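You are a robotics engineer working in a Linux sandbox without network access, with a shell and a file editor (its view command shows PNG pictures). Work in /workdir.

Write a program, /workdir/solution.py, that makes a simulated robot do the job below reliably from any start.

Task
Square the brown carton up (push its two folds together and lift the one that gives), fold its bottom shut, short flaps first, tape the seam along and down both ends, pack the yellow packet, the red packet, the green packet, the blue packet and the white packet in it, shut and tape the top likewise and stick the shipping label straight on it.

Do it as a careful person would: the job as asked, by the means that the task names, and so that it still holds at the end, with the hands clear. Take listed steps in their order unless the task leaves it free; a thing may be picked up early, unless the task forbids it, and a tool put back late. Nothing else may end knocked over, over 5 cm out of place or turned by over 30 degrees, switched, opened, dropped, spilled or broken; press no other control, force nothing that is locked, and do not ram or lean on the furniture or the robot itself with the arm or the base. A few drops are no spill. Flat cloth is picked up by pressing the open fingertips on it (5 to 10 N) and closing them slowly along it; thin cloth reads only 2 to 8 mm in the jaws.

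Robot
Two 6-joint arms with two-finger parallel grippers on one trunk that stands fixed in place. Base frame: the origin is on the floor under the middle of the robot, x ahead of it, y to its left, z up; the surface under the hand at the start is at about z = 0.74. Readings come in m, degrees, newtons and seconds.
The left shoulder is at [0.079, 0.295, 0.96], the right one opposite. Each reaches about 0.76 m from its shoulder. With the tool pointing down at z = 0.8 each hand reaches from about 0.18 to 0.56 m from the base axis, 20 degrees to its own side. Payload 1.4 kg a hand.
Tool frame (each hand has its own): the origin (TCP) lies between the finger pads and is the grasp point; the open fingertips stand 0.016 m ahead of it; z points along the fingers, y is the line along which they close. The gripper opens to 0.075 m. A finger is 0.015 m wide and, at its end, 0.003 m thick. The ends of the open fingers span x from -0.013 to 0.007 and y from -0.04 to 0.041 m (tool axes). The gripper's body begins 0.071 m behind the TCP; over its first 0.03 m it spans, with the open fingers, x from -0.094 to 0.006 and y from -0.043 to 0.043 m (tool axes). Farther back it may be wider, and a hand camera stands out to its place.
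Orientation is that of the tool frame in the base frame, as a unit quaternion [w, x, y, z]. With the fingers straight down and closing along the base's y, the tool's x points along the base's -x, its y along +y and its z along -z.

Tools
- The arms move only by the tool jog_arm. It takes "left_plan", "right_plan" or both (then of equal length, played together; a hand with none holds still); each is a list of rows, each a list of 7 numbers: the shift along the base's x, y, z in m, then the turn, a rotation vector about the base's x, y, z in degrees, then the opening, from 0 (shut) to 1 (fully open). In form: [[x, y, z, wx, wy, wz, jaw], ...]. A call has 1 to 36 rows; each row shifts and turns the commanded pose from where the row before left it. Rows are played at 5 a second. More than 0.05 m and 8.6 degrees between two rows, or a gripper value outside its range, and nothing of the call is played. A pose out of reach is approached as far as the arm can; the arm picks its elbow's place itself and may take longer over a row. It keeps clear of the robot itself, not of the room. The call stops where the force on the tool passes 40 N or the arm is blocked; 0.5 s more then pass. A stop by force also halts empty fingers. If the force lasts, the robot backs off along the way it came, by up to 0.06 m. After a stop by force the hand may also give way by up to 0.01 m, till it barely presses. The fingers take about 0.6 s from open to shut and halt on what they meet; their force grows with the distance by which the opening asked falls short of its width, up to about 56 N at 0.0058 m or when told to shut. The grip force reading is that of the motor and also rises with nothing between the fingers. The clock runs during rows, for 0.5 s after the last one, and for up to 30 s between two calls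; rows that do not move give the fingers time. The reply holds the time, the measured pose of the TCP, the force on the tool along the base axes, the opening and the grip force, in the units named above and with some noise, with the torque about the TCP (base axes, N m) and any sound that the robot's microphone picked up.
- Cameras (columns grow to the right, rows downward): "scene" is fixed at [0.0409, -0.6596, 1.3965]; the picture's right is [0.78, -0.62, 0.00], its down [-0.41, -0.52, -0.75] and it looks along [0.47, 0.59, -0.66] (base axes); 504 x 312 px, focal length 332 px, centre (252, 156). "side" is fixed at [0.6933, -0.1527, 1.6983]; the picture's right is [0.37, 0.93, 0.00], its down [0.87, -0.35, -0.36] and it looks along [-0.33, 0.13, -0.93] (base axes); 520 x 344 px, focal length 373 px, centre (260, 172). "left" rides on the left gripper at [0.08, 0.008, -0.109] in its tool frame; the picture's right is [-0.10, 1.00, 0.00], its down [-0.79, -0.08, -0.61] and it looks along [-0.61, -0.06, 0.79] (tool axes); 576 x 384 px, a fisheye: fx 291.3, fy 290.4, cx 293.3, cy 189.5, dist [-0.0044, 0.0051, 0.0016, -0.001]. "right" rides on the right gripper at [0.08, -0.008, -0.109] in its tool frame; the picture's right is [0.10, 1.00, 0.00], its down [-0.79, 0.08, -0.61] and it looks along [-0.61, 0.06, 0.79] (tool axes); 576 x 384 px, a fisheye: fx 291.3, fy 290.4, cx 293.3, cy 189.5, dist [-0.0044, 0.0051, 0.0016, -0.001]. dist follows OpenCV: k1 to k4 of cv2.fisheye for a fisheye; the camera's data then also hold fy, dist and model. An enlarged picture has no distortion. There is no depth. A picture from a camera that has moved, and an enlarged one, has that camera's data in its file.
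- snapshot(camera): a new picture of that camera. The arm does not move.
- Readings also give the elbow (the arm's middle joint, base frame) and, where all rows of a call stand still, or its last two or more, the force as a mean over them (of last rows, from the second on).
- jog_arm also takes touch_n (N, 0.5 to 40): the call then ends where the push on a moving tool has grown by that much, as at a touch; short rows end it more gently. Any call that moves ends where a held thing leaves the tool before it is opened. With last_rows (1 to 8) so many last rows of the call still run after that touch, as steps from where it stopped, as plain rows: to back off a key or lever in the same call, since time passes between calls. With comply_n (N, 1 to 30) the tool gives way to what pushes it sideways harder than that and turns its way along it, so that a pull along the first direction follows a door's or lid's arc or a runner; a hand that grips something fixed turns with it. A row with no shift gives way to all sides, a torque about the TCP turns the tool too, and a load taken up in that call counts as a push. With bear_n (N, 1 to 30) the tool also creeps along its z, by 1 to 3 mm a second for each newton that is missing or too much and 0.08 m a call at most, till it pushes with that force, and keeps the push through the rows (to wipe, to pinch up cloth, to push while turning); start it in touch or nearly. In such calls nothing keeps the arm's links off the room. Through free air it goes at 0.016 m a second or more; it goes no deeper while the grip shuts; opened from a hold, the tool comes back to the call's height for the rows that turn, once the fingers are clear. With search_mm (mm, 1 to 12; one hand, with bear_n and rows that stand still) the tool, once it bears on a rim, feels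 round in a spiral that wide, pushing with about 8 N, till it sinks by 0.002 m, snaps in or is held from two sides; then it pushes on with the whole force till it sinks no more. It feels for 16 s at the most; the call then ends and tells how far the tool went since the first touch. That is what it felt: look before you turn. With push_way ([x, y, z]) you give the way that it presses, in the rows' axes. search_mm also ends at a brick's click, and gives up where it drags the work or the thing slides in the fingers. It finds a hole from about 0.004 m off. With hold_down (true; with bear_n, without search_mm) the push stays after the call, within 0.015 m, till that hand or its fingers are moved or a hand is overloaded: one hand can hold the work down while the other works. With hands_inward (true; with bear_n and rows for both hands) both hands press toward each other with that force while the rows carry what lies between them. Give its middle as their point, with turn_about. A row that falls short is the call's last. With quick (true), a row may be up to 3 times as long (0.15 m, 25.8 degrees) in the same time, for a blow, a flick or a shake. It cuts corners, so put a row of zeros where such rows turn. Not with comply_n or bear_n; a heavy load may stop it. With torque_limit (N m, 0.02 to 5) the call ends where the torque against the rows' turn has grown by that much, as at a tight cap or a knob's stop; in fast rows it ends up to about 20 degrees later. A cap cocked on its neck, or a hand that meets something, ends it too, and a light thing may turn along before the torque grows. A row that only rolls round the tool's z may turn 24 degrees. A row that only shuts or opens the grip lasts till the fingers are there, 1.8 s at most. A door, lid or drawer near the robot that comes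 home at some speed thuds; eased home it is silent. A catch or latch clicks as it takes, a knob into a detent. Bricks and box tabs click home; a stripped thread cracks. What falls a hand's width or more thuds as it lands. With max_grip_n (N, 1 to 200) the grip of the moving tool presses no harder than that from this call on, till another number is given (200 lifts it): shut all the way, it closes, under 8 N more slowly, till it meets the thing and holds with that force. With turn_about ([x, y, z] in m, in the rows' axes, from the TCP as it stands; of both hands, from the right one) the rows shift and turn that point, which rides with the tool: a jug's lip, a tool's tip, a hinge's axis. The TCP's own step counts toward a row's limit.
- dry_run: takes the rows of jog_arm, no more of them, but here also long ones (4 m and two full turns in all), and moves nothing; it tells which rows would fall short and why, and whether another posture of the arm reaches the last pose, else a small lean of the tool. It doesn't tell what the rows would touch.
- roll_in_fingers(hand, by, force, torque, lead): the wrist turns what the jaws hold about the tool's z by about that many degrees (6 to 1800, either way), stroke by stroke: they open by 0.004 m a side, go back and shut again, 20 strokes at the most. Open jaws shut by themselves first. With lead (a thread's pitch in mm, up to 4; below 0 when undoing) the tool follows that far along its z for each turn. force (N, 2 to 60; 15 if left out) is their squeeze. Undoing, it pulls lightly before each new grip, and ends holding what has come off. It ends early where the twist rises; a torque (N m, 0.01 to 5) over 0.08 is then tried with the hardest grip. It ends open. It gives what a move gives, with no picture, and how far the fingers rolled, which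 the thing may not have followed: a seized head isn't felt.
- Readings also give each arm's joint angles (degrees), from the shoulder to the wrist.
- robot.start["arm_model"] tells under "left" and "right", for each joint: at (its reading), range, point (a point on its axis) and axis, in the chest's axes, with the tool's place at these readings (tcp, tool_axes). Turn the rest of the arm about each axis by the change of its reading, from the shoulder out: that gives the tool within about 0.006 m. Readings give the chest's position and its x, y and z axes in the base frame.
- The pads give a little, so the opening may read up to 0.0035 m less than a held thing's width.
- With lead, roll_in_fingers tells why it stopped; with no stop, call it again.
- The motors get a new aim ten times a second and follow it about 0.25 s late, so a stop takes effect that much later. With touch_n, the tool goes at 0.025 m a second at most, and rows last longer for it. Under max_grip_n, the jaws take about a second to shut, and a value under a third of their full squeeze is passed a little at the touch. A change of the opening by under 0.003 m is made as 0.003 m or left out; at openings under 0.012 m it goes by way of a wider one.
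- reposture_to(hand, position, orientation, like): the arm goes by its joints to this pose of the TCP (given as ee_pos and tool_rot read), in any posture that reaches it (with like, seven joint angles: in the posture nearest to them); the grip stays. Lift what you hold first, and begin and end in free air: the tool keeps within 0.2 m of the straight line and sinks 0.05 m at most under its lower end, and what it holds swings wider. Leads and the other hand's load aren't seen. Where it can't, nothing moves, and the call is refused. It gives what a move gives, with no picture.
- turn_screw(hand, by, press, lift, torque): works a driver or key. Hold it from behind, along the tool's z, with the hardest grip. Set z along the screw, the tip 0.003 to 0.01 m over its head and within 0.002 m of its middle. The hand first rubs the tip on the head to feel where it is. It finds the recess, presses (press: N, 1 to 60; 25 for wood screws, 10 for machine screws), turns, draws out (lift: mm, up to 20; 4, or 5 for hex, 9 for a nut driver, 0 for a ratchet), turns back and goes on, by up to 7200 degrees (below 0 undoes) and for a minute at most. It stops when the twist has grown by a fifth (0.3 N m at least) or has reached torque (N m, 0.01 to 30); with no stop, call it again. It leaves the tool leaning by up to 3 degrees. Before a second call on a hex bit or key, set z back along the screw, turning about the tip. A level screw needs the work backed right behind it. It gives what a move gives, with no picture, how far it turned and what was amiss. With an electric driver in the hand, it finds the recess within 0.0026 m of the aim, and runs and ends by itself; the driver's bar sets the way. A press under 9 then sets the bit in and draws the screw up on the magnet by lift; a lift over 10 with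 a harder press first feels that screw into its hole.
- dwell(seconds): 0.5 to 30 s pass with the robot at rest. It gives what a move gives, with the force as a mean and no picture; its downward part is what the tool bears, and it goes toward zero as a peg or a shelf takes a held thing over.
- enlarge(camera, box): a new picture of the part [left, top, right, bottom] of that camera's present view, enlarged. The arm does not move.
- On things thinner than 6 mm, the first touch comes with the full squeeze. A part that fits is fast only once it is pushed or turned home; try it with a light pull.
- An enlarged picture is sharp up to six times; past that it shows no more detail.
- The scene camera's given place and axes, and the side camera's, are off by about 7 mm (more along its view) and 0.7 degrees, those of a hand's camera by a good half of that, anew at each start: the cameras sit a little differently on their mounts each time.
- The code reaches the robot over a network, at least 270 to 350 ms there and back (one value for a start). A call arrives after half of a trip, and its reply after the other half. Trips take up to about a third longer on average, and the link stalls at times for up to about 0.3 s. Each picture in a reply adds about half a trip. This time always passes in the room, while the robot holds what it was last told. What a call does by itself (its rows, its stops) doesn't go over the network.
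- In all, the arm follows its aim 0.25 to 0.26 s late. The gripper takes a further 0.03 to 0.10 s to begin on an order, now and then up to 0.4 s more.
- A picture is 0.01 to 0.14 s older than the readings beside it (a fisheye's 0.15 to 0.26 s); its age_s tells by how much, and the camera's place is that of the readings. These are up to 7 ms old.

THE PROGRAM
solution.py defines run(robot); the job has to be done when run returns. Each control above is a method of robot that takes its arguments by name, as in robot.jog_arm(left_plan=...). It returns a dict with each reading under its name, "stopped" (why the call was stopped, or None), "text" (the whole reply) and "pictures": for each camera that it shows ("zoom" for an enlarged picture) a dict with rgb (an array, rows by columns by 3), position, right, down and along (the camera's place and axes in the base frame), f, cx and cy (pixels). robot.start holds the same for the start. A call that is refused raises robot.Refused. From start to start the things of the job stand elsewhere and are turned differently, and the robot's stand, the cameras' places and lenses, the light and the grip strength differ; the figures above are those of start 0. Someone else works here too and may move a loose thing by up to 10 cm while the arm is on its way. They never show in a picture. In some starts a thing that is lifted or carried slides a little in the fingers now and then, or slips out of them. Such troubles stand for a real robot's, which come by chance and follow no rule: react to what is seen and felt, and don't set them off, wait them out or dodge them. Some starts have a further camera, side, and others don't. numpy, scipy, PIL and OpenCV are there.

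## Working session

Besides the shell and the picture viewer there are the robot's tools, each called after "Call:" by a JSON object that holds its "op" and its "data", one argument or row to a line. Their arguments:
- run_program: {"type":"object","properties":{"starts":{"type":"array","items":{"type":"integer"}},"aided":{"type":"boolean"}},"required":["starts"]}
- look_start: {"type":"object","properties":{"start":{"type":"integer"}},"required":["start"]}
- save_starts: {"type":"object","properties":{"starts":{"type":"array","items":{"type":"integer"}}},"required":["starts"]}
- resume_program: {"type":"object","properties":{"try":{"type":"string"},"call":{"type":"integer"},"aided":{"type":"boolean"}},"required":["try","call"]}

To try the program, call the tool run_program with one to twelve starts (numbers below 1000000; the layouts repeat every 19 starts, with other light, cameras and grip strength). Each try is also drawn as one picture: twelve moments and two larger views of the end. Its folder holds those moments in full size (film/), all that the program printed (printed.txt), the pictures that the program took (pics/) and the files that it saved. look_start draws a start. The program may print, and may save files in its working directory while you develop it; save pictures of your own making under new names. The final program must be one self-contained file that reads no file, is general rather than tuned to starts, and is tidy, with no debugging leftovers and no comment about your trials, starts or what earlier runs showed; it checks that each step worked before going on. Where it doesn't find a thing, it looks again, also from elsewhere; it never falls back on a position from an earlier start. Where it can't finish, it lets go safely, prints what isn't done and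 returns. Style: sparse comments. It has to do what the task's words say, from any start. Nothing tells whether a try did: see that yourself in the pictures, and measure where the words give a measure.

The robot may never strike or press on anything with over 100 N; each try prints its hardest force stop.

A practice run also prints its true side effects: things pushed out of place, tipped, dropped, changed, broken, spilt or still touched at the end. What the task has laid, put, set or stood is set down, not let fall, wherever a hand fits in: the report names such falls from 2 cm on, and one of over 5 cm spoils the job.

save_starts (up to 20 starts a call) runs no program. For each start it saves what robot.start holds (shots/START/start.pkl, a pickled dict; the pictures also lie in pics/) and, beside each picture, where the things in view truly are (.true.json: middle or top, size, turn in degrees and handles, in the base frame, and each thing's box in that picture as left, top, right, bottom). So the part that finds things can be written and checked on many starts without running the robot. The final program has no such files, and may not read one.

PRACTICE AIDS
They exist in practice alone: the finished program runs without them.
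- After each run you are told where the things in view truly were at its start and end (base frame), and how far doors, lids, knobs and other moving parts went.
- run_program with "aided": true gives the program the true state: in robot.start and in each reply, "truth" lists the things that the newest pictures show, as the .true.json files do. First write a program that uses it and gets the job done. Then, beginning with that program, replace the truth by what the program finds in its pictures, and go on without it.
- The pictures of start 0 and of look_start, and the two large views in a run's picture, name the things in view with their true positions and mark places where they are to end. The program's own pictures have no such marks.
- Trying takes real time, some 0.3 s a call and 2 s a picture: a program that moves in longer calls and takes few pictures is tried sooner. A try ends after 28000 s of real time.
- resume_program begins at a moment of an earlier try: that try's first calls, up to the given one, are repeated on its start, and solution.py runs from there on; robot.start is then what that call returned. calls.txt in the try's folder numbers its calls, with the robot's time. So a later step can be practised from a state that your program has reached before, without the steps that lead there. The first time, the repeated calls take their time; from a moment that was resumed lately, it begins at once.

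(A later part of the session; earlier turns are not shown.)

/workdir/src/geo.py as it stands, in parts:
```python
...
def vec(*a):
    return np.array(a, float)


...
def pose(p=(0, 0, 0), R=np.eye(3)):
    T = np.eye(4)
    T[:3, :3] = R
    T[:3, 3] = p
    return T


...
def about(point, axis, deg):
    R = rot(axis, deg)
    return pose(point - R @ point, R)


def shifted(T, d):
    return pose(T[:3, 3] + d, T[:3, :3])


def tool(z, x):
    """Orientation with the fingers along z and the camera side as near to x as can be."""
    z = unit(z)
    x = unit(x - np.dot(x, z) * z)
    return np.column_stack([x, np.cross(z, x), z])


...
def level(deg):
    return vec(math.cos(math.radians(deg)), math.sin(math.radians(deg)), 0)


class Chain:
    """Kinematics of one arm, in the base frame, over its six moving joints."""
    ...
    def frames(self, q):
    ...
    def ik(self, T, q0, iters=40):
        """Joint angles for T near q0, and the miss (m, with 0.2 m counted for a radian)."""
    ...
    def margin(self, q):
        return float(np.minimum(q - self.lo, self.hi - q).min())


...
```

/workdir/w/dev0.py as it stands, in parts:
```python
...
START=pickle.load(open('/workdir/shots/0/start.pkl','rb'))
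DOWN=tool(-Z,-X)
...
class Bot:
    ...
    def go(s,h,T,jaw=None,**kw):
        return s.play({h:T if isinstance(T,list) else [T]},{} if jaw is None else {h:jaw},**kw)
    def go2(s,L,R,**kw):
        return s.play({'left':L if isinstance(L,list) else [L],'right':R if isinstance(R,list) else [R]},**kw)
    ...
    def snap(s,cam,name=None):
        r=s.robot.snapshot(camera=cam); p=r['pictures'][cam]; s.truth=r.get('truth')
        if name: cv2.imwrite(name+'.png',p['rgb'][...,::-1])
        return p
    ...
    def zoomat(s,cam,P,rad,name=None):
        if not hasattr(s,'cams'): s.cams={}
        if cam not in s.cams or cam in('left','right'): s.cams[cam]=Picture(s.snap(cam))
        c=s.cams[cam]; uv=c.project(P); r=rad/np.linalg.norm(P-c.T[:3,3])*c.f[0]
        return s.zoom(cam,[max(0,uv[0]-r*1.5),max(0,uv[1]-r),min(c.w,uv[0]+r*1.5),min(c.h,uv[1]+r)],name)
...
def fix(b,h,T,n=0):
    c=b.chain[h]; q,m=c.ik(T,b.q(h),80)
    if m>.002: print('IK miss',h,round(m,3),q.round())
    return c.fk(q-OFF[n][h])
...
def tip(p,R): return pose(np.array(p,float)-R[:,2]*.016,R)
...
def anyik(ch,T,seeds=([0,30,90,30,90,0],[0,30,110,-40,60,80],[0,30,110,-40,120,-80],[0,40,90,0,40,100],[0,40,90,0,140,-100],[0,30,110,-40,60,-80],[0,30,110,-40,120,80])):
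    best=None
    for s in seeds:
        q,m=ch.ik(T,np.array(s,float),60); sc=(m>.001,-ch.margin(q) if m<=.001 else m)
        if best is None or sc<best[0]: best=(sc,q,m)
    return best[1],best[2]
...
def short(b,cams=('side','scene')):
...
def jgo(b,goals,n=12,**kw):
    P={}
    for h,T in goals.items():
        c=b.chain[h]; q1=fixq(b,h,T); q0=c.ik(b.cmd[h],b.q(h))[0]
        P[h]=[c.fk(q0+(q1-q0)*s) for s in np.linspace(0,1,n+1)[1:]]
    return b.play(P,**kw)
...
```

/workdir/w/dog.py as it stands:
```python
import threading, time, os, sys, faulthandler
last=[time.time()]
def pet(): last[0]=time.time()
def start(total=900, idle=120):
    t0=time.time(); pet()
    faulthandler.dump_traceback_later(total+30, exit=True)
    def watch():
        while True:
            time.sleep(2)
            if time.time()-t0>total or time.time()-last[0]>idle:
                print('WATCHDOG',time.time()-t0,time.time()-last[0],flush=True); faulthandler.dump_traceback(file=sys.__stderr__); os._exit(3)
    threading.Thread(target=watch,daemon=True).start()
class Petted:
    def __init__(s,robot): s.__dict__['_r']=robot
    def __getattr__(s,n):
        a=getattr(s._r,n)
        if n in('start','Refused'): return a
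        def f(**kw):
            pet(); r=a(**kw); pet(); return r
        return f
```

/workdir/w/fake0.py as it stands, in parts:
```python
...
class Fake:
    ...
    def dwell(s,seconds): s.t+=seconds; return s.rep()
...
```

```bash
cd /workdir; grep -v "     low" $(./last)/log.txt
```

```text
t195 l p[0.421 0.019 0.862] e[-5.  0. -4.] er1.8 F[-3.5  2.8  2.9] o0.0750 g0 q[ 22  38 138 -69  30 -83]
t195 r p[ 0.352 -0.276  0.86 ] e[-6.  2.  1.] er1.6 F[-1.  -1.2  2.3] o0.0748 g0 q[-30  33 139  -7  10  34]
   C [0.393, -0.13, 0.742] -103.0 0 {'left': [0.421, -0.008, 0.829], 'right': [0.367, -0.246, 0.829], 'back': [0.395, -0.123, 0.915]} {'backW': 88, 'leftW': 92, 'rightW': 92}
t198 l p[0.43  0.004 0.867] e[ 9.  6. -0.] er2.6 F[-0.8  9.7  7.2] o0.0750 g0 q[ 25  39 137 -72  36 -81]
t198 r p[ 0.364 -0.26   0.861] e[-1. -2.  2.] er0.7 F[-2.8 -7.7  2.6] o0.0748 g0 q[-26  34 146 -40  12  59]
   C [0.402, -0.13, 0.742] -104.0 0 {'left': [0.432, -0.011, 0.829], 'right': [0.373, -0.247, 0.829], 'back': [0.402, -0.129, 0.915]} {'backW': 90, 'leftW': 90, 'rightW': 90}
t200 l p[0.431 0.005 0.885] e[10.  7. -2.] er3.0 F[ 3.2  4.6 -6.6] o0.0750 g0 q[ 25  35 138 -68  36 -81]
t200 r p[ 0.366 -0.26   0.88 ] e[ 2. -3.  0.] er1.0 F[ 0.9 -4.2 -6.4] o0.0748 g0 q[-26  29 147 -37  13  59]
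   C [0.403, -0.129, 0.758] -104.0 1 {'left': [0.432, -0.01, 0.843], 'right': [0.374, -0.247, 0.847], 'back': [0.403, -0.128, 0.932]} {'backW': 91, 'leftW': 89, 'rightW': 89}
t204 l p[ 0.445 -0.004  0.937] e[ 6.  2. -1.] er2.2 F[-0.3 -0.1 -4. ] o0.0750 g0 q[ 24  22 118 -14  31 -73]
t204 r p[ 0.381 -0.263  0.932] e[ 2. -2.  1.] er1.7 F[-3.6  3.4  1.9] o0.0750 g0 q[-25  21 128  25  18  52]
   C [0.396, -0.128, 0.773] -101.0 15 {'right': [0.374, -0.245, 0.891], 'left': [0.418, -0.013, 0.829], 'back': [0.396, -0.13, 0.946]} {'backW': 106, 'leftW': 74, 'rightW': 74}
t209 l p[ 0.454 -0.01   0.942] e[ 2. -0.  0.] er1.4 F[-6.1  0.5 -0.3] o0.0750 g0 q[ 23  34  87  30  26 -67]
t209 r p[ 0.39  -0.264  0.937] e[ 0. -1.  1.] er1.5 F[-4.9  3.9  1.3] o0.0748 g0 q[-24  29 114  56  24  57]
   C [0.398, -0.098, 0.742] -106.0 0 {'left': [0.427, 0.002, 0.827], 'right': [0.359, -0.232, 0.826], 'back': [0.388, -0.132, 0.912]} {'backW': 102, 'leftW': 78, 'rightW': 78}
t214 l p[ 0.461 -0.009  0.896] e[ 3.  1. -1.] er1.7 F[-12.8   2.4  -0.2] o0.0750 g0 q[ 22  61  47  71  22 -66]
t214 r p[ 0.407 -0.267  0.923] e[14. -3. 28.] er9.1 F[-3.2 -2.5 18.3] o0.0743 g0 q[-24  44 103  77  21  61]
   C [0.398, -0.098, 0.745] -106.0 4 {'left': [0.432, -0.001, 0.83], 'right': [0.364, -0.236, 0.829], 'back': [0.398, -0.139, 0.914]} {'backT': 7, 'backW': 103, 'leftW': 77, 'rightW': 77}
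t217 l p[ 0.46  -0.006  0.875] e[2. 4. 0.] er1.5 F[-5.2  4.4  3.1] o0.0750 g0 q[ 21  62  50  69  22 -66]
t217 r p[ 0.408 -0.268  0.917] e[15. -4. 45.] er12.5 F[-8.3 -4.9 29.6] o0.0735 g0 q[-24  47 103  78  18  58]
   C [0.397, -0.098, 0.747] -106.0 5 {'left': [0.431, -0.002, 0.831], 'right': [0.365, -0.237, 0.831], 'back': [0.4, -0.141, 0.915]} {'backT': 6, 'backW': 104, 'frontT': 4, 'leftW': 76, 'rightW': 76}
t220 l p[0.468 0.023 0.874] e[ 2.  0. -1.] er0.8 F[-12.5  -0.4   1. ] o0.0750 g0 q[ 18  66  43  80  21 -76]
t220 r p[ 0.406 -0.302  0.911] e[20. -5. 38.] er12.0 F[-7.7 -5.1 23.3] o0.0739 g0 q[-29  50  99  84  22  52]
   C [0.394, -0.098, 0.745] -104.0 3 {'left': [0.42, -0.018, 0.824], 'right': [0.359, -0.253, 0.823], 'back': [0.384, -0.173, 0.901]} {'backT': 8, 'backW': 116, 'leftW': 64, 'rightW': 64}
```

```bash
cd /workdir/w
cat > t4.py <<'E'
from dev0 import *
import itertools
ch={h:Chain(START['arm_model'][h],vec(0,0,.96)) for h in('left','right')}
def path(c,yaw,s,psi,b0,b1,cam,slide):
    u=level(yaw); v=np.cross(Z,u); out=[]
    for th in np.linspace(0,90,5):
        k=th/90; piv=vec(c[0],c[1],.74)+v*(.1355-slide*k)
        M=about(piv,u,-th); hinge=piv-v*.186+Z*.175
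        M=M@about(hinge,u,-(b0+(b1-b0)*k))
        z=v*math.cos(math.radians(psi))+u*math.sin(math.radians(psi))
        out.append(M@pose(hinge-v*.07+u*s,tool(z,cam*np.cross(Z,z))))
    return out
for c,yaw in(((.393,-.13),-103),((.393,-.13),-90),((.45,-.15),-90),((.33,-.13),-90),((.4,-.2),-80),((.4,-.2),-60),((.48,-.2),-75)):
    h='left'; res=[]
    for s,psi,cam,b0 in itertools.product((-.07,-.03),(45,60,70),(1,),(0,15)):
        P=path(c,yaw,s,psi,b0,0,cam,.23); q,m=anyik(ch[h],P[0]); mg=99; Q=[]
        for T in P:
            q,m=ch[h].ik(T,q,80); mg=min(mg,ch[h].margin(q) if m<.001 else -m*1000); Q.append(q)
        res.append((round(mg,1),s,psi,cam,b0,Q[0].round().astype(int),Q[-1].round().astype(int),ch[h].frames(Q[0])[1][4].round(2)))
    res.sort(key=lambda r:-r[0]); print(c,yaw,h)
    for r in res[:3]: print('    ',*r)
E
time python3 t4.py
```

```text
(0.393, -0.13) -103 left
     8.6 -0.03 70 1 15 [ 53  22 154 -79  59 -79] [ 32  53  44  41  27 -45] [0.23 0.08 1.  ]
     6.3 -0.07 70 1 15 [ 46  19 159 -82  52 -80] [ 28  51  46  48  25 -52] [0.24 0.12 1.  ]
     -2.8 -0.07 60 1 15 [ 52  15 161 -78  69 -80] [ 30  65  14  74  34 -58] [0.21 0.11 1.  ]
(0.393, -0.13) -90 left
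     22.9 -0.07 45 1 15 [ 75  17 150 -65 119 -73] [ 33  49  37  65  54 -47] [0.13 0.02 1.01]
     15.7 -0.03 60 1 15 [ 71  22 148 -72 100 -76] [ 34  41  59  35  44 -37] [0.16 0.02 1.  ]
     11.3 -0.07 60 1 15 [ 68  17 157 -77  97 -76] [ 30  36  67  36  41 -41] [0.16 0.06 1.  ]
(0.45, -0.15) -90 left
     16.3 -0.07 60 1 15 [ 59  23 146 -72  88 -77] [ 29  63  20  58  41 -42] [0.22 0.04 1.  ]
     15.4 -0.03 70 1 15 [ 58  28 139 -73  77 -77] [ 31  55  44  27  36 -30] [0.24 0.02 1.  ]
     11.2 -0.07 70 1 15 [ 53  25 147 -77  73 -77] [ 27  48  54  26  33 -34] [0.24 0.06 1.  ]
(0.33, -0.13) -90 left
     29.0 -0.03 45 1 15 [ 89  21 142 -59 132 -70] [ 42  37  58  51  58 -38] [ 0.07 -0.02  1.01]
     23.0 -0.07 45 1 15 [ 88  15 152 -63 131 -70] [ 38  31  68  49  56 -42] [0.07 0.02 1.01]
     14.7 -0.03 60 1 15 [ 83  20 151 -73 112 -74] [ 38  28  82  23  47 -32] [0.1  0.02 1.  ]
(0.4, -0.2) -80 left
     30.1 -0.03 60 1 15 [ 78  35 121 -58 117 -73] [ 41  45  56  26  57 -22] [ 0.14 -0.1   1.  ]
     29.2 -0.07 45 1 15 [ 82  32 121 -49 135 -69] [ 40  53  31  58  63 -30] [ 0.12 -0.1   1.01]
     24.8 -0.07 60 1 15 [ 78  30 132 -63 117 -73] [ 38  36  70  22  54 -25] [ 0.14 -0.06  1.  ]
(0.4, -0.2) -60 left
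     36.5 -0.03 60 1 15 [ 83  49  93 -40 141 -68] [45 31 80 10 77 -8] [ 0.12 -0.19  1.  ]
     36.5 -0.03 70 1 15 [ 81  46 102 -51 131 -72] [ 44  27  94 -10  75  -6] [ 0.13 -0.16  1.  ]
     34.6 -0.07 60 1 15 [ 85  42 105 -45 143 -67] [43 22 93  6 75 -9] [ 0.1  -0.16  1.  ]
(0.48, -0.2) -75 left
     30.1 -0.07 60 1 15 [ 69  36 120 -58 113 -74] [ 33  52  43  33  55 -24] [ 0.2  -0.08  1.  ]
     28.7 -0.03 70 1 15 [ 66  41 114 -59 101 -75] [ 35  54  48  14  53 -16] [ 0.23 -0.09  1.  ]
     22.9 -0.07 70 1 15 [ 66  35 125 -65 100 -75] [ 32  44  65   8  50 -18] [ 0.22 -0.05  1.  ]
real	0m2.676s
user	0m2.503s
sys	0m0.117s
```

```bash
cd /workdir; cat > solution.py <<'E'
import sys; sys.path.insert(0,'/workdir/w')
from dev0 import *
def run(robot):
    sys.stdout=open('log.txt','w',buffering=1)
    b=Bot(robot,600,'018_start0')
    c=vec(.397,-.203,.74); u=level(-83); v=np.cross(Z,u); psi=60
    def G(th,bend,back=0,slide=.245,dz=0,entry=False):
        piv=c+v*(.1355-slide*min(1,th/90)); hinge=piv-v*.186+Z*.175
        if th==0: hinge=c-v*.0505+Z*.175
        M=about(piv,u,-th); p=hinge-v*.068-u*.045
        z=v*math.cos(math.radians(psi))+u*math.sin(math.radians(psi))
        T=M@about(p if entry else hinge,u,-bend)@pose(p,tool(z,np.cross(Z,z)))
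        return shifted(T,-T[:3,2]*back+Z*dz)
    b.go2(shifted(b.cmd['left'],vec(0,.04,.17)),shifted(b.cmd['right'],vec(0,-.04,.1)),show=False)
    jgo(b,{'left':G(0,15,.13,dz=.08,entry=True),'right':pose(vec(.3,-.5,.98),DOWN)},jaw={'left':.55})
    b.go('left',[fix(b,'left',G(0,12,.1,entry=True))])
    b.go('left',fix(b,'left',G(0,12,entry=True)),step=.015); short(b); b.zoomat('side',c+Z*.13,.25,'a0')
    b.go('left',b.cmd['left'],0,hold=6,max_grip_n=25); short(b)
    for ths in((0,5,10,15,20,25,30),(35,40,45,50,55,60),(65,70,75,80,85,90)):
        b.go('left',[fix(b,'left',G(t,15*(1-t/90))) for t in ths],step=.015); short(b); b.zoomat('scene',c+Z*.13,.25,'a%d'%ths[-1])
    b.go('left',b.cmd['left'],.45,hold=4); short(b)
    b.go('left',fix(b,'left',G(90,0,.03,dz=.05)),step=.01); short(b)
E
cd w; python3 fake0.py 0 2>&1 | tail -3; grep "miss\|reach\|^t" /tmp/fk/log.txt | sed 's/e\[.*g0//' | head -20
```

```text
   >> ['right hand out of reach: row 6 miss 0.006 q [-21.  39.  52.  88.  91. -25.]']
t8 l p[ 0.196 -0.069  1.014]  q[ 89  -4 150 -48 124 -72]
t8 r p[ 0.301 -0.503  0.981]  q[-35  16  86  77  91 -38]
t9 l p[ 0.213 -0.093  0.929]  q[ 86  25 150 -79 122 -76]
t12 l p[ 0.272 -0.173  0.919]  q[ 78  37 128 -69 114 -77]
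t14 l p[ 0.272 -0.173  0.919]  q[ 78  37 128 -69 114 -77]
t17 l p[ 0.318 -0.168  1.032]  q[ 67  13 111 -16  97 -51]
t19 l p[ 0.392 -0.16   1.054]  q[ 52  21  85  11  75 -36]
t22 l p[ 0.456 -0.153  0.997]  q[ 41  41  63  24  54 -24]
t24 l p[ 0.456 -0.153  0.997]  q[ 41  41  63  24  54 -24]
t26 l p[ 0.453 -0.127  1.062]  q[ 39  38  53  38  53 -26]
```

```bash
cd /workdir; sed -i "s/vec(0,-.04,.1))/vec(-.03,-.04,.05))/" solution.py; cd w; python3 fake0.py 0 2>&1 | tail -3; grep "miss\|reach" /tmp/fk/log.txt
```

```text
(no output)
```

Call:
{"op": "resume_program", "data": {
  "try": "018_start0",
  "call": 83,
  "aided": true
}}

```text
start 0: the program ran to its end; ended at 200 s after 30 calls; force stops 0; side effects: none; picture: runs/033_start0/film.png
truly, at the start (base frame, m): brown carton middle [0.377, -0.099, 0.742], turned -89.0 degrees; yellow packet middle [0.328, 0.108, 0.757], turned 93.0 degrees; brown carton inside top [0.332, -0.1, 0.828], turned -89.0 degrees; red packet middle [0.227, 0.166, 0.757], turned 83.0 degrees; green packet middle [0.424, 0.13, 0.757], turned -78.0 degrees; blue packet middle [0.408, 0.246, 0.757], turned 23.0 degrees; white packet middle [0.558, 0.033, 0.757], turned -92.0 degrees; shipping label middle [0.582, 0.194, 0.815], turned -97.0 degrees; brown carton left bottom flap middle [0.286, -0.066, 0.749], turned to 0.0 degrees (shut 90.0, open 0.0); brown carton front bottom flap middle [0.283, -0.101, 0.742], turned to 0.0 degrees (shut 90.0, open 0.0); brown carton left wall middle [0.376, -0.064, 0.749], turned to 2.0 degrees (shut 90.0, open 0.0); brown carton back bottom flap middle [0.286, -0.271, 0.752], turned to 0.0 degrees (shut 90.0, open 0.0); brown carton left top flap middle [0.466,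 -0.062, 0.749], turned to 0.0 degrees (shut 90.0, open 0.0); label feeder middle [0.608, 0.191, 0.777], turned -97.0 degrees; brown carton front top flap middle [0.471, -0.097, 0.742], turned to 0.0 degrees (shut 90.0, open 0.0); brown carton back wall middle [0.38, -0.269, 0.752], turned to 178.0 degrees (shut 90.0, open 0.0)
truly, at the end (base frame, m): brown carton middle [0.302, -0.214, 0.876], turned -82.0 degrees; yellow packet middle [0.328, 0.108, 0.757], turned 93.0 degrees; brown carton inside top [0.388, -0.202, 0.921], turned -82.0 degrees; red packet middle [0.227, 0.166, 0.757], turned 83.0 degrees; green packet middle [0.424, 0.13, 0.757], turned -78.0 degrees; blue packet middle [0.408, 0.246, 0.757], turned 23.0 degrees; white packet middle [0.558, 0.033, 0.757], turned -92.0 degrees; shipping label middle [0.582, 0.194, 0.815], turned -97.0 degrees; brown carton back bottom flap middle [0.474, -0.208, 0.97], turned to 1.3 degrees (shut 90.0, open 0.0); brown carton left bottom flap middle [0.372, -0.09, 0.966], turned to 0.0 degrees (shut 90.0, open 0.0); brown carton front bottom flap middle [0.303, -0.214, 0.97], turned to 1.3 degrees (shut 90.0, open 0.0); brown carton back wall middle [0.475, -0.208, 0.876], turned to 95.9 degrees (shut 90.0, open 0.0); brown carton right bottom flap middle [0.405, -0.333, 0.966], turned to -1.3 degrees (shut 90.0, open 0.0); brown carton left wall middle [0.372, -0.09, 0.876], turned to 84.1 degrees (shut 90.0, open 0.0); red tape gun middle [0.338, -0.474, 0.769], turned 5.0 degrees; brown carton right wall middle [0.405, -0.332, 0.876], turned to 84.1 degrees (shut 90.0, open 0.0)
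truly, parts that move: brown carton left bottom flap turns from 90 (shut) to 0 (open) degrees: 0 at the start, 0 to 0 on the way, 0 at the end; brown carton front bottom flap turns from 90 (shut) to 0 (open) degrees: 0 at the start, 0 to 1.3 on the way, 1.3 at the end; brown carton left wall turns from 90 (shut) to 0 (open) degrees: 2 at the start, 2 to 92.5 on the way, 84.1 at the end; brown carton back bottom flap turns from 90 (shut) to 0 (open) degrees: 0 at the start, -7.2 to 1.4 on the way, 1.3 at the end; brown carton left top flap turns from 90 (shut) to 0 (open) degrees: 0 at the start, 0 to 1.3 on the way, 1.3 at the end; brown carton front top flap turns from 90 (shut) to 0 (open) degrees: 0 at the start, 0 to 0 on the way, 0 at the end; brown carton back wall turns from 90 (shut) to 0 (open) degrees: 178 at the start, 87.5 to 178 on the way, 95.9 at the end; brown carton right wall turns from 90 (shut) to 0 (open) degrees: 92.5 at the start, 84.1 to 92.5 on the way, 84.1 at the end
```

```bash
cd /workdir; cat $(./last)/log.txt
```

```text
t168 l p[ 0.196 -0.071  1.008] e[-0. -2. -6.] er1.8 F[ 0.9 -5.8 -1.4] o0.0414 g0 q[ 88  -4 150 -46 122 -70]
t168 r p[ 0.304 -0.504  0.98 ] e[ 3. -1. -1.] er0.7 F[ 6.5 -3.6  1.4] o0.0000 g41 q[-34  17  86  77  91 -37]
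t170 l p[ 0.212 -0.091  0.922] e[-2.  2. -6.] er2.1 F[-2.1  3.8  2. ] o0.0414 g0 q[ 86  24 150 -76 123 -75]
t172 l p[ 0.272 -0.17   0.924] e[0. 3. 5.] er1.8 F[-1.1  3.7  3.9] o0.0414 g0 q[ 78  37 129 -71 114 -76]
   C [0.397, -0.205, 0.742] -83.0 0 {'back': [0.398, -0.213, 0.915], 'left': [0.382, -0.088, 0.829], 'right': [0.413, -0.33, 0.829]} {'backW': 93, 'leftW': 87, 'rightW': 87}
t178 l p[ 0.273 -0.172  0.932] e[ 1.  1. 13.] er2.8 F[ 0.2 -2.8 -0.3] o0.0032 g24 q[ 78  37 128 -72 114 -79]
   C [0.397, -0.205, 0.742] -83.0 0 {'back': [0.398, -0.214, 0.915], 'left': [0.382, -0.089, 0.829], 'right': [0.413, -0.331, 0.828]} {'backB': -7, 'backW': 93, 'leftW': 87, 'rightW': 87}
t183 l p[ 0.322 -0.167  1.035] e[4. 1. 3.] er2.0 F[-0.5 -0.6 -3.9] o0.0032 g24 q[ 67  13 111 -18  98 -52]
   C [0.333, -0.213, 0.812] -82.0 32 {'back': [0.426, -0.21, 0.959], 'left': [0.362, -0.091, 0.886], 'right': [0.397, -0.332, 0.884]} {'backB': -5, 'backW': 93, 'leftW': 87, 'rightW': 87}
t187 l p[ 0.398 -0.159  1.058] e[6. 2. 4.] er2.3 F[-6.2  7.3 -4.2] o0.0029 g24 q[ 52  21  85  10  76 -37]
   C [0.309, -0.216, 0.861] -82.0 61 {'back': [0.46, -0.205, 0.946], 'left': [0.368, -0.09, 0.906], 'right': [0.401, -0.331, 0.901]} {'backW': 93, 'leftW': 87, 'rightW': 87}
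t191 l p[ 0.462 -0.155  1.004] e[ 6. -2.  7.] er2.4 F[-8.9  7.8 -3.2] o0.0029 g24 q[ 41  41  62  22  55 -24]
   C [0.3, -0.214, 0.877] -82.0 89 {'back': [0.474, -0.209, 0.88], 'left': [0.371, -0.091, 0.879], 'right': [0.403, -0.332, 0.878]} {'backW': 96, 'leftW': 84, 'rightW': 84}
t195 l p[ 0.461 -0.154  1.004] e[ 6. -1.  7.] er2.0 F[-0.8  1.4 -0.2] o0.0340 g0 q[ 41  40  62  22  55 -24]
   C [0.302, -0.214, 0.876] -82.0 90 {'back': [0.475, -0.208, 0.876], 'left': [0.372, -0.09, 0.876]} {'backW': 96, 'leftW': 84}
t199 l p[ 0.457 -0.13   1.06 ] e[ 5. -3. -2.] er0.7 F[-0.6 -1.1 -3.3] o0.0340 g0 q[ 39  39  52  37  53 -25]
   C [0.302, -0.214, 0.876] -82.0 90 {'back': [0.475, -0.208, 0.876], 'left': [0.372, -0.09, 0.876], 'right': [0.405, -0.332, 0.876]} {'backW': 96, 'leftW': 84, 'rightW': 84}
```

```bash
cd /workdir
tail -2 runs/033_start0/calls.txt; cat >> w/dev0.py <<'E'
def rep(b,cams=('side','scene')):
    T={}
    for c in cams:
        b.snap(c)
        for t in b.truth or []: T[t['name'].replace('brown ','')]=t
    c=T.get('carton',{})
    print('   C',c.get('centre'),c.get('yaw'),c.get('tilt'),' '.join('%s=%.0f'%(k[7:].replace(' flap','').replace(' bottom','B').replace(' top','T').replace(' wall','W'),t['now']) for k,t in sorted(T.items()) if k.startswith('carton ') and 'now' in t and abs(t['now'])>2))
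    return T
E
cat > solution.py <<'E'
import sys; sys.path.insert(0,'/workdir/w')
from dev0 import *
def run(robot):
    sys.stdout=open('log.txt','w',buffering=1)
    b=Bot(robot,600,'033_start0')
    c=vec(.3885,-.211,.927); u=level(-82); v=np.cross(Z,u)
    b.jaw={'left':0,'right':0}
    b.go('left',shifted(b.cmd['left'],vec(-.03,.15,.02)),show=False); jgo(b,{'left':pose(vec(.3,.25,1.0),DOWN)},show=False)
    def P(i,z,fw,out):
        return fix(b,'right',tip(c+u*(.122-i)+Z*z+v*.01,tool(-Z+v*math.tan(math.radians(fw))+u*math.tan(math.radians(out)),u)))
    jgo(b,{'right':P(-.07,.10,30,0)}); 
    b.go('right',[P(-.02,.095,30,12)]); rep(b)
    for a in((-.02,.06,25,12),(.01,.05,20,12),(.04,.025,15,8),(.055,0,8,0)):
        b.go('right',P(*a),step=.008); rep(b)
    b.zoomat('side',c,.2,'a0')
    b.go('right',P(.03,.09,25,0),step=.02); rep(b)
    for al in(120,135,150):
        t=math.radians(al)
        b.go('right',[P(.05,.03,12,0),P(.055,0,8,0),P(.055*math.sin(t),.055*math.cos(t),0,0)],step=.012); rep(b)
        b.go('right',[P(.045,.01,5,0),P(.03,.09,25,0)],step=.02); rep(b)
    b.robot.dwell(seconds=15); rep(b); b.zoomat('side',c,.2,'a1')
E
cd w; python3 fake0.py 0 2>&1 | tail -3; grep "miss\|reach" /tmp/fk/log.txt | sed 's/e\[.*g0//' | head -20
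```

```text
112 199.0 s snapshot
113 199.6 s snapshot
```

```bash
cd /workdir; echo ------; cat solution.py
```

```text
------
import sys; sys.path.insert(0,'/workdir/w')
from dev0 import *
def run(robot):
    sys.stdout=open('log.txt','w',buffering=1)
    b=Bot(robot,600,'033_start0')
    c=vec(.3885,-.211,.927); u=level(-82); v=np.cross(Z,u)
    b.jaw={'left':0,'right':0}
    b.go('left',shifted(b.cmd['left'],vec(-.03,.15,.02)),show=False); jgo(b,{'left':pose(vec(.3,.25,1.0),DOWN)},show=False)
    def P(i,z,fw,out):
        return fix(b,'right',tip(c+u*(.122-i)+Z*z+v*.01,tool(-Z+v*math.tan(math.radians(fw))+u*math.tan(math.radians(out)),u)))
    jgo(b,{'right':P(-.07,.10,30,0)}); 
    b.go('right',[P(-.02,.095,30,12)]); rep(b)
    for a in((-.02,.06,25,12),(.01,.05,20,12),(.04,.025,15,8),(.055,0,8,0)):
        b.go('right',P(*a),step=.008); rep(b)
    b.zoomat('side',c,.2,'a0')
    b.go('right',P(.03,.09,25,0),step=.02); rep(b)
    for al in(120,135,150):
        t=math.radians(al)
        b.go('right',[P(.05,.03,12,0),P(.055,0,8,0),P(.055*math.sin(t),.055*math.cos(t),0,0)],step=.012); rep(b)
        b.go('right',[P(.045,.01,5,0),P(.03,.09,25,0)],step=.02); rep(b)
    b.robot.dwell(seconds=15); rep(b); b.zoomat('side',c,.2,'a1')
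```

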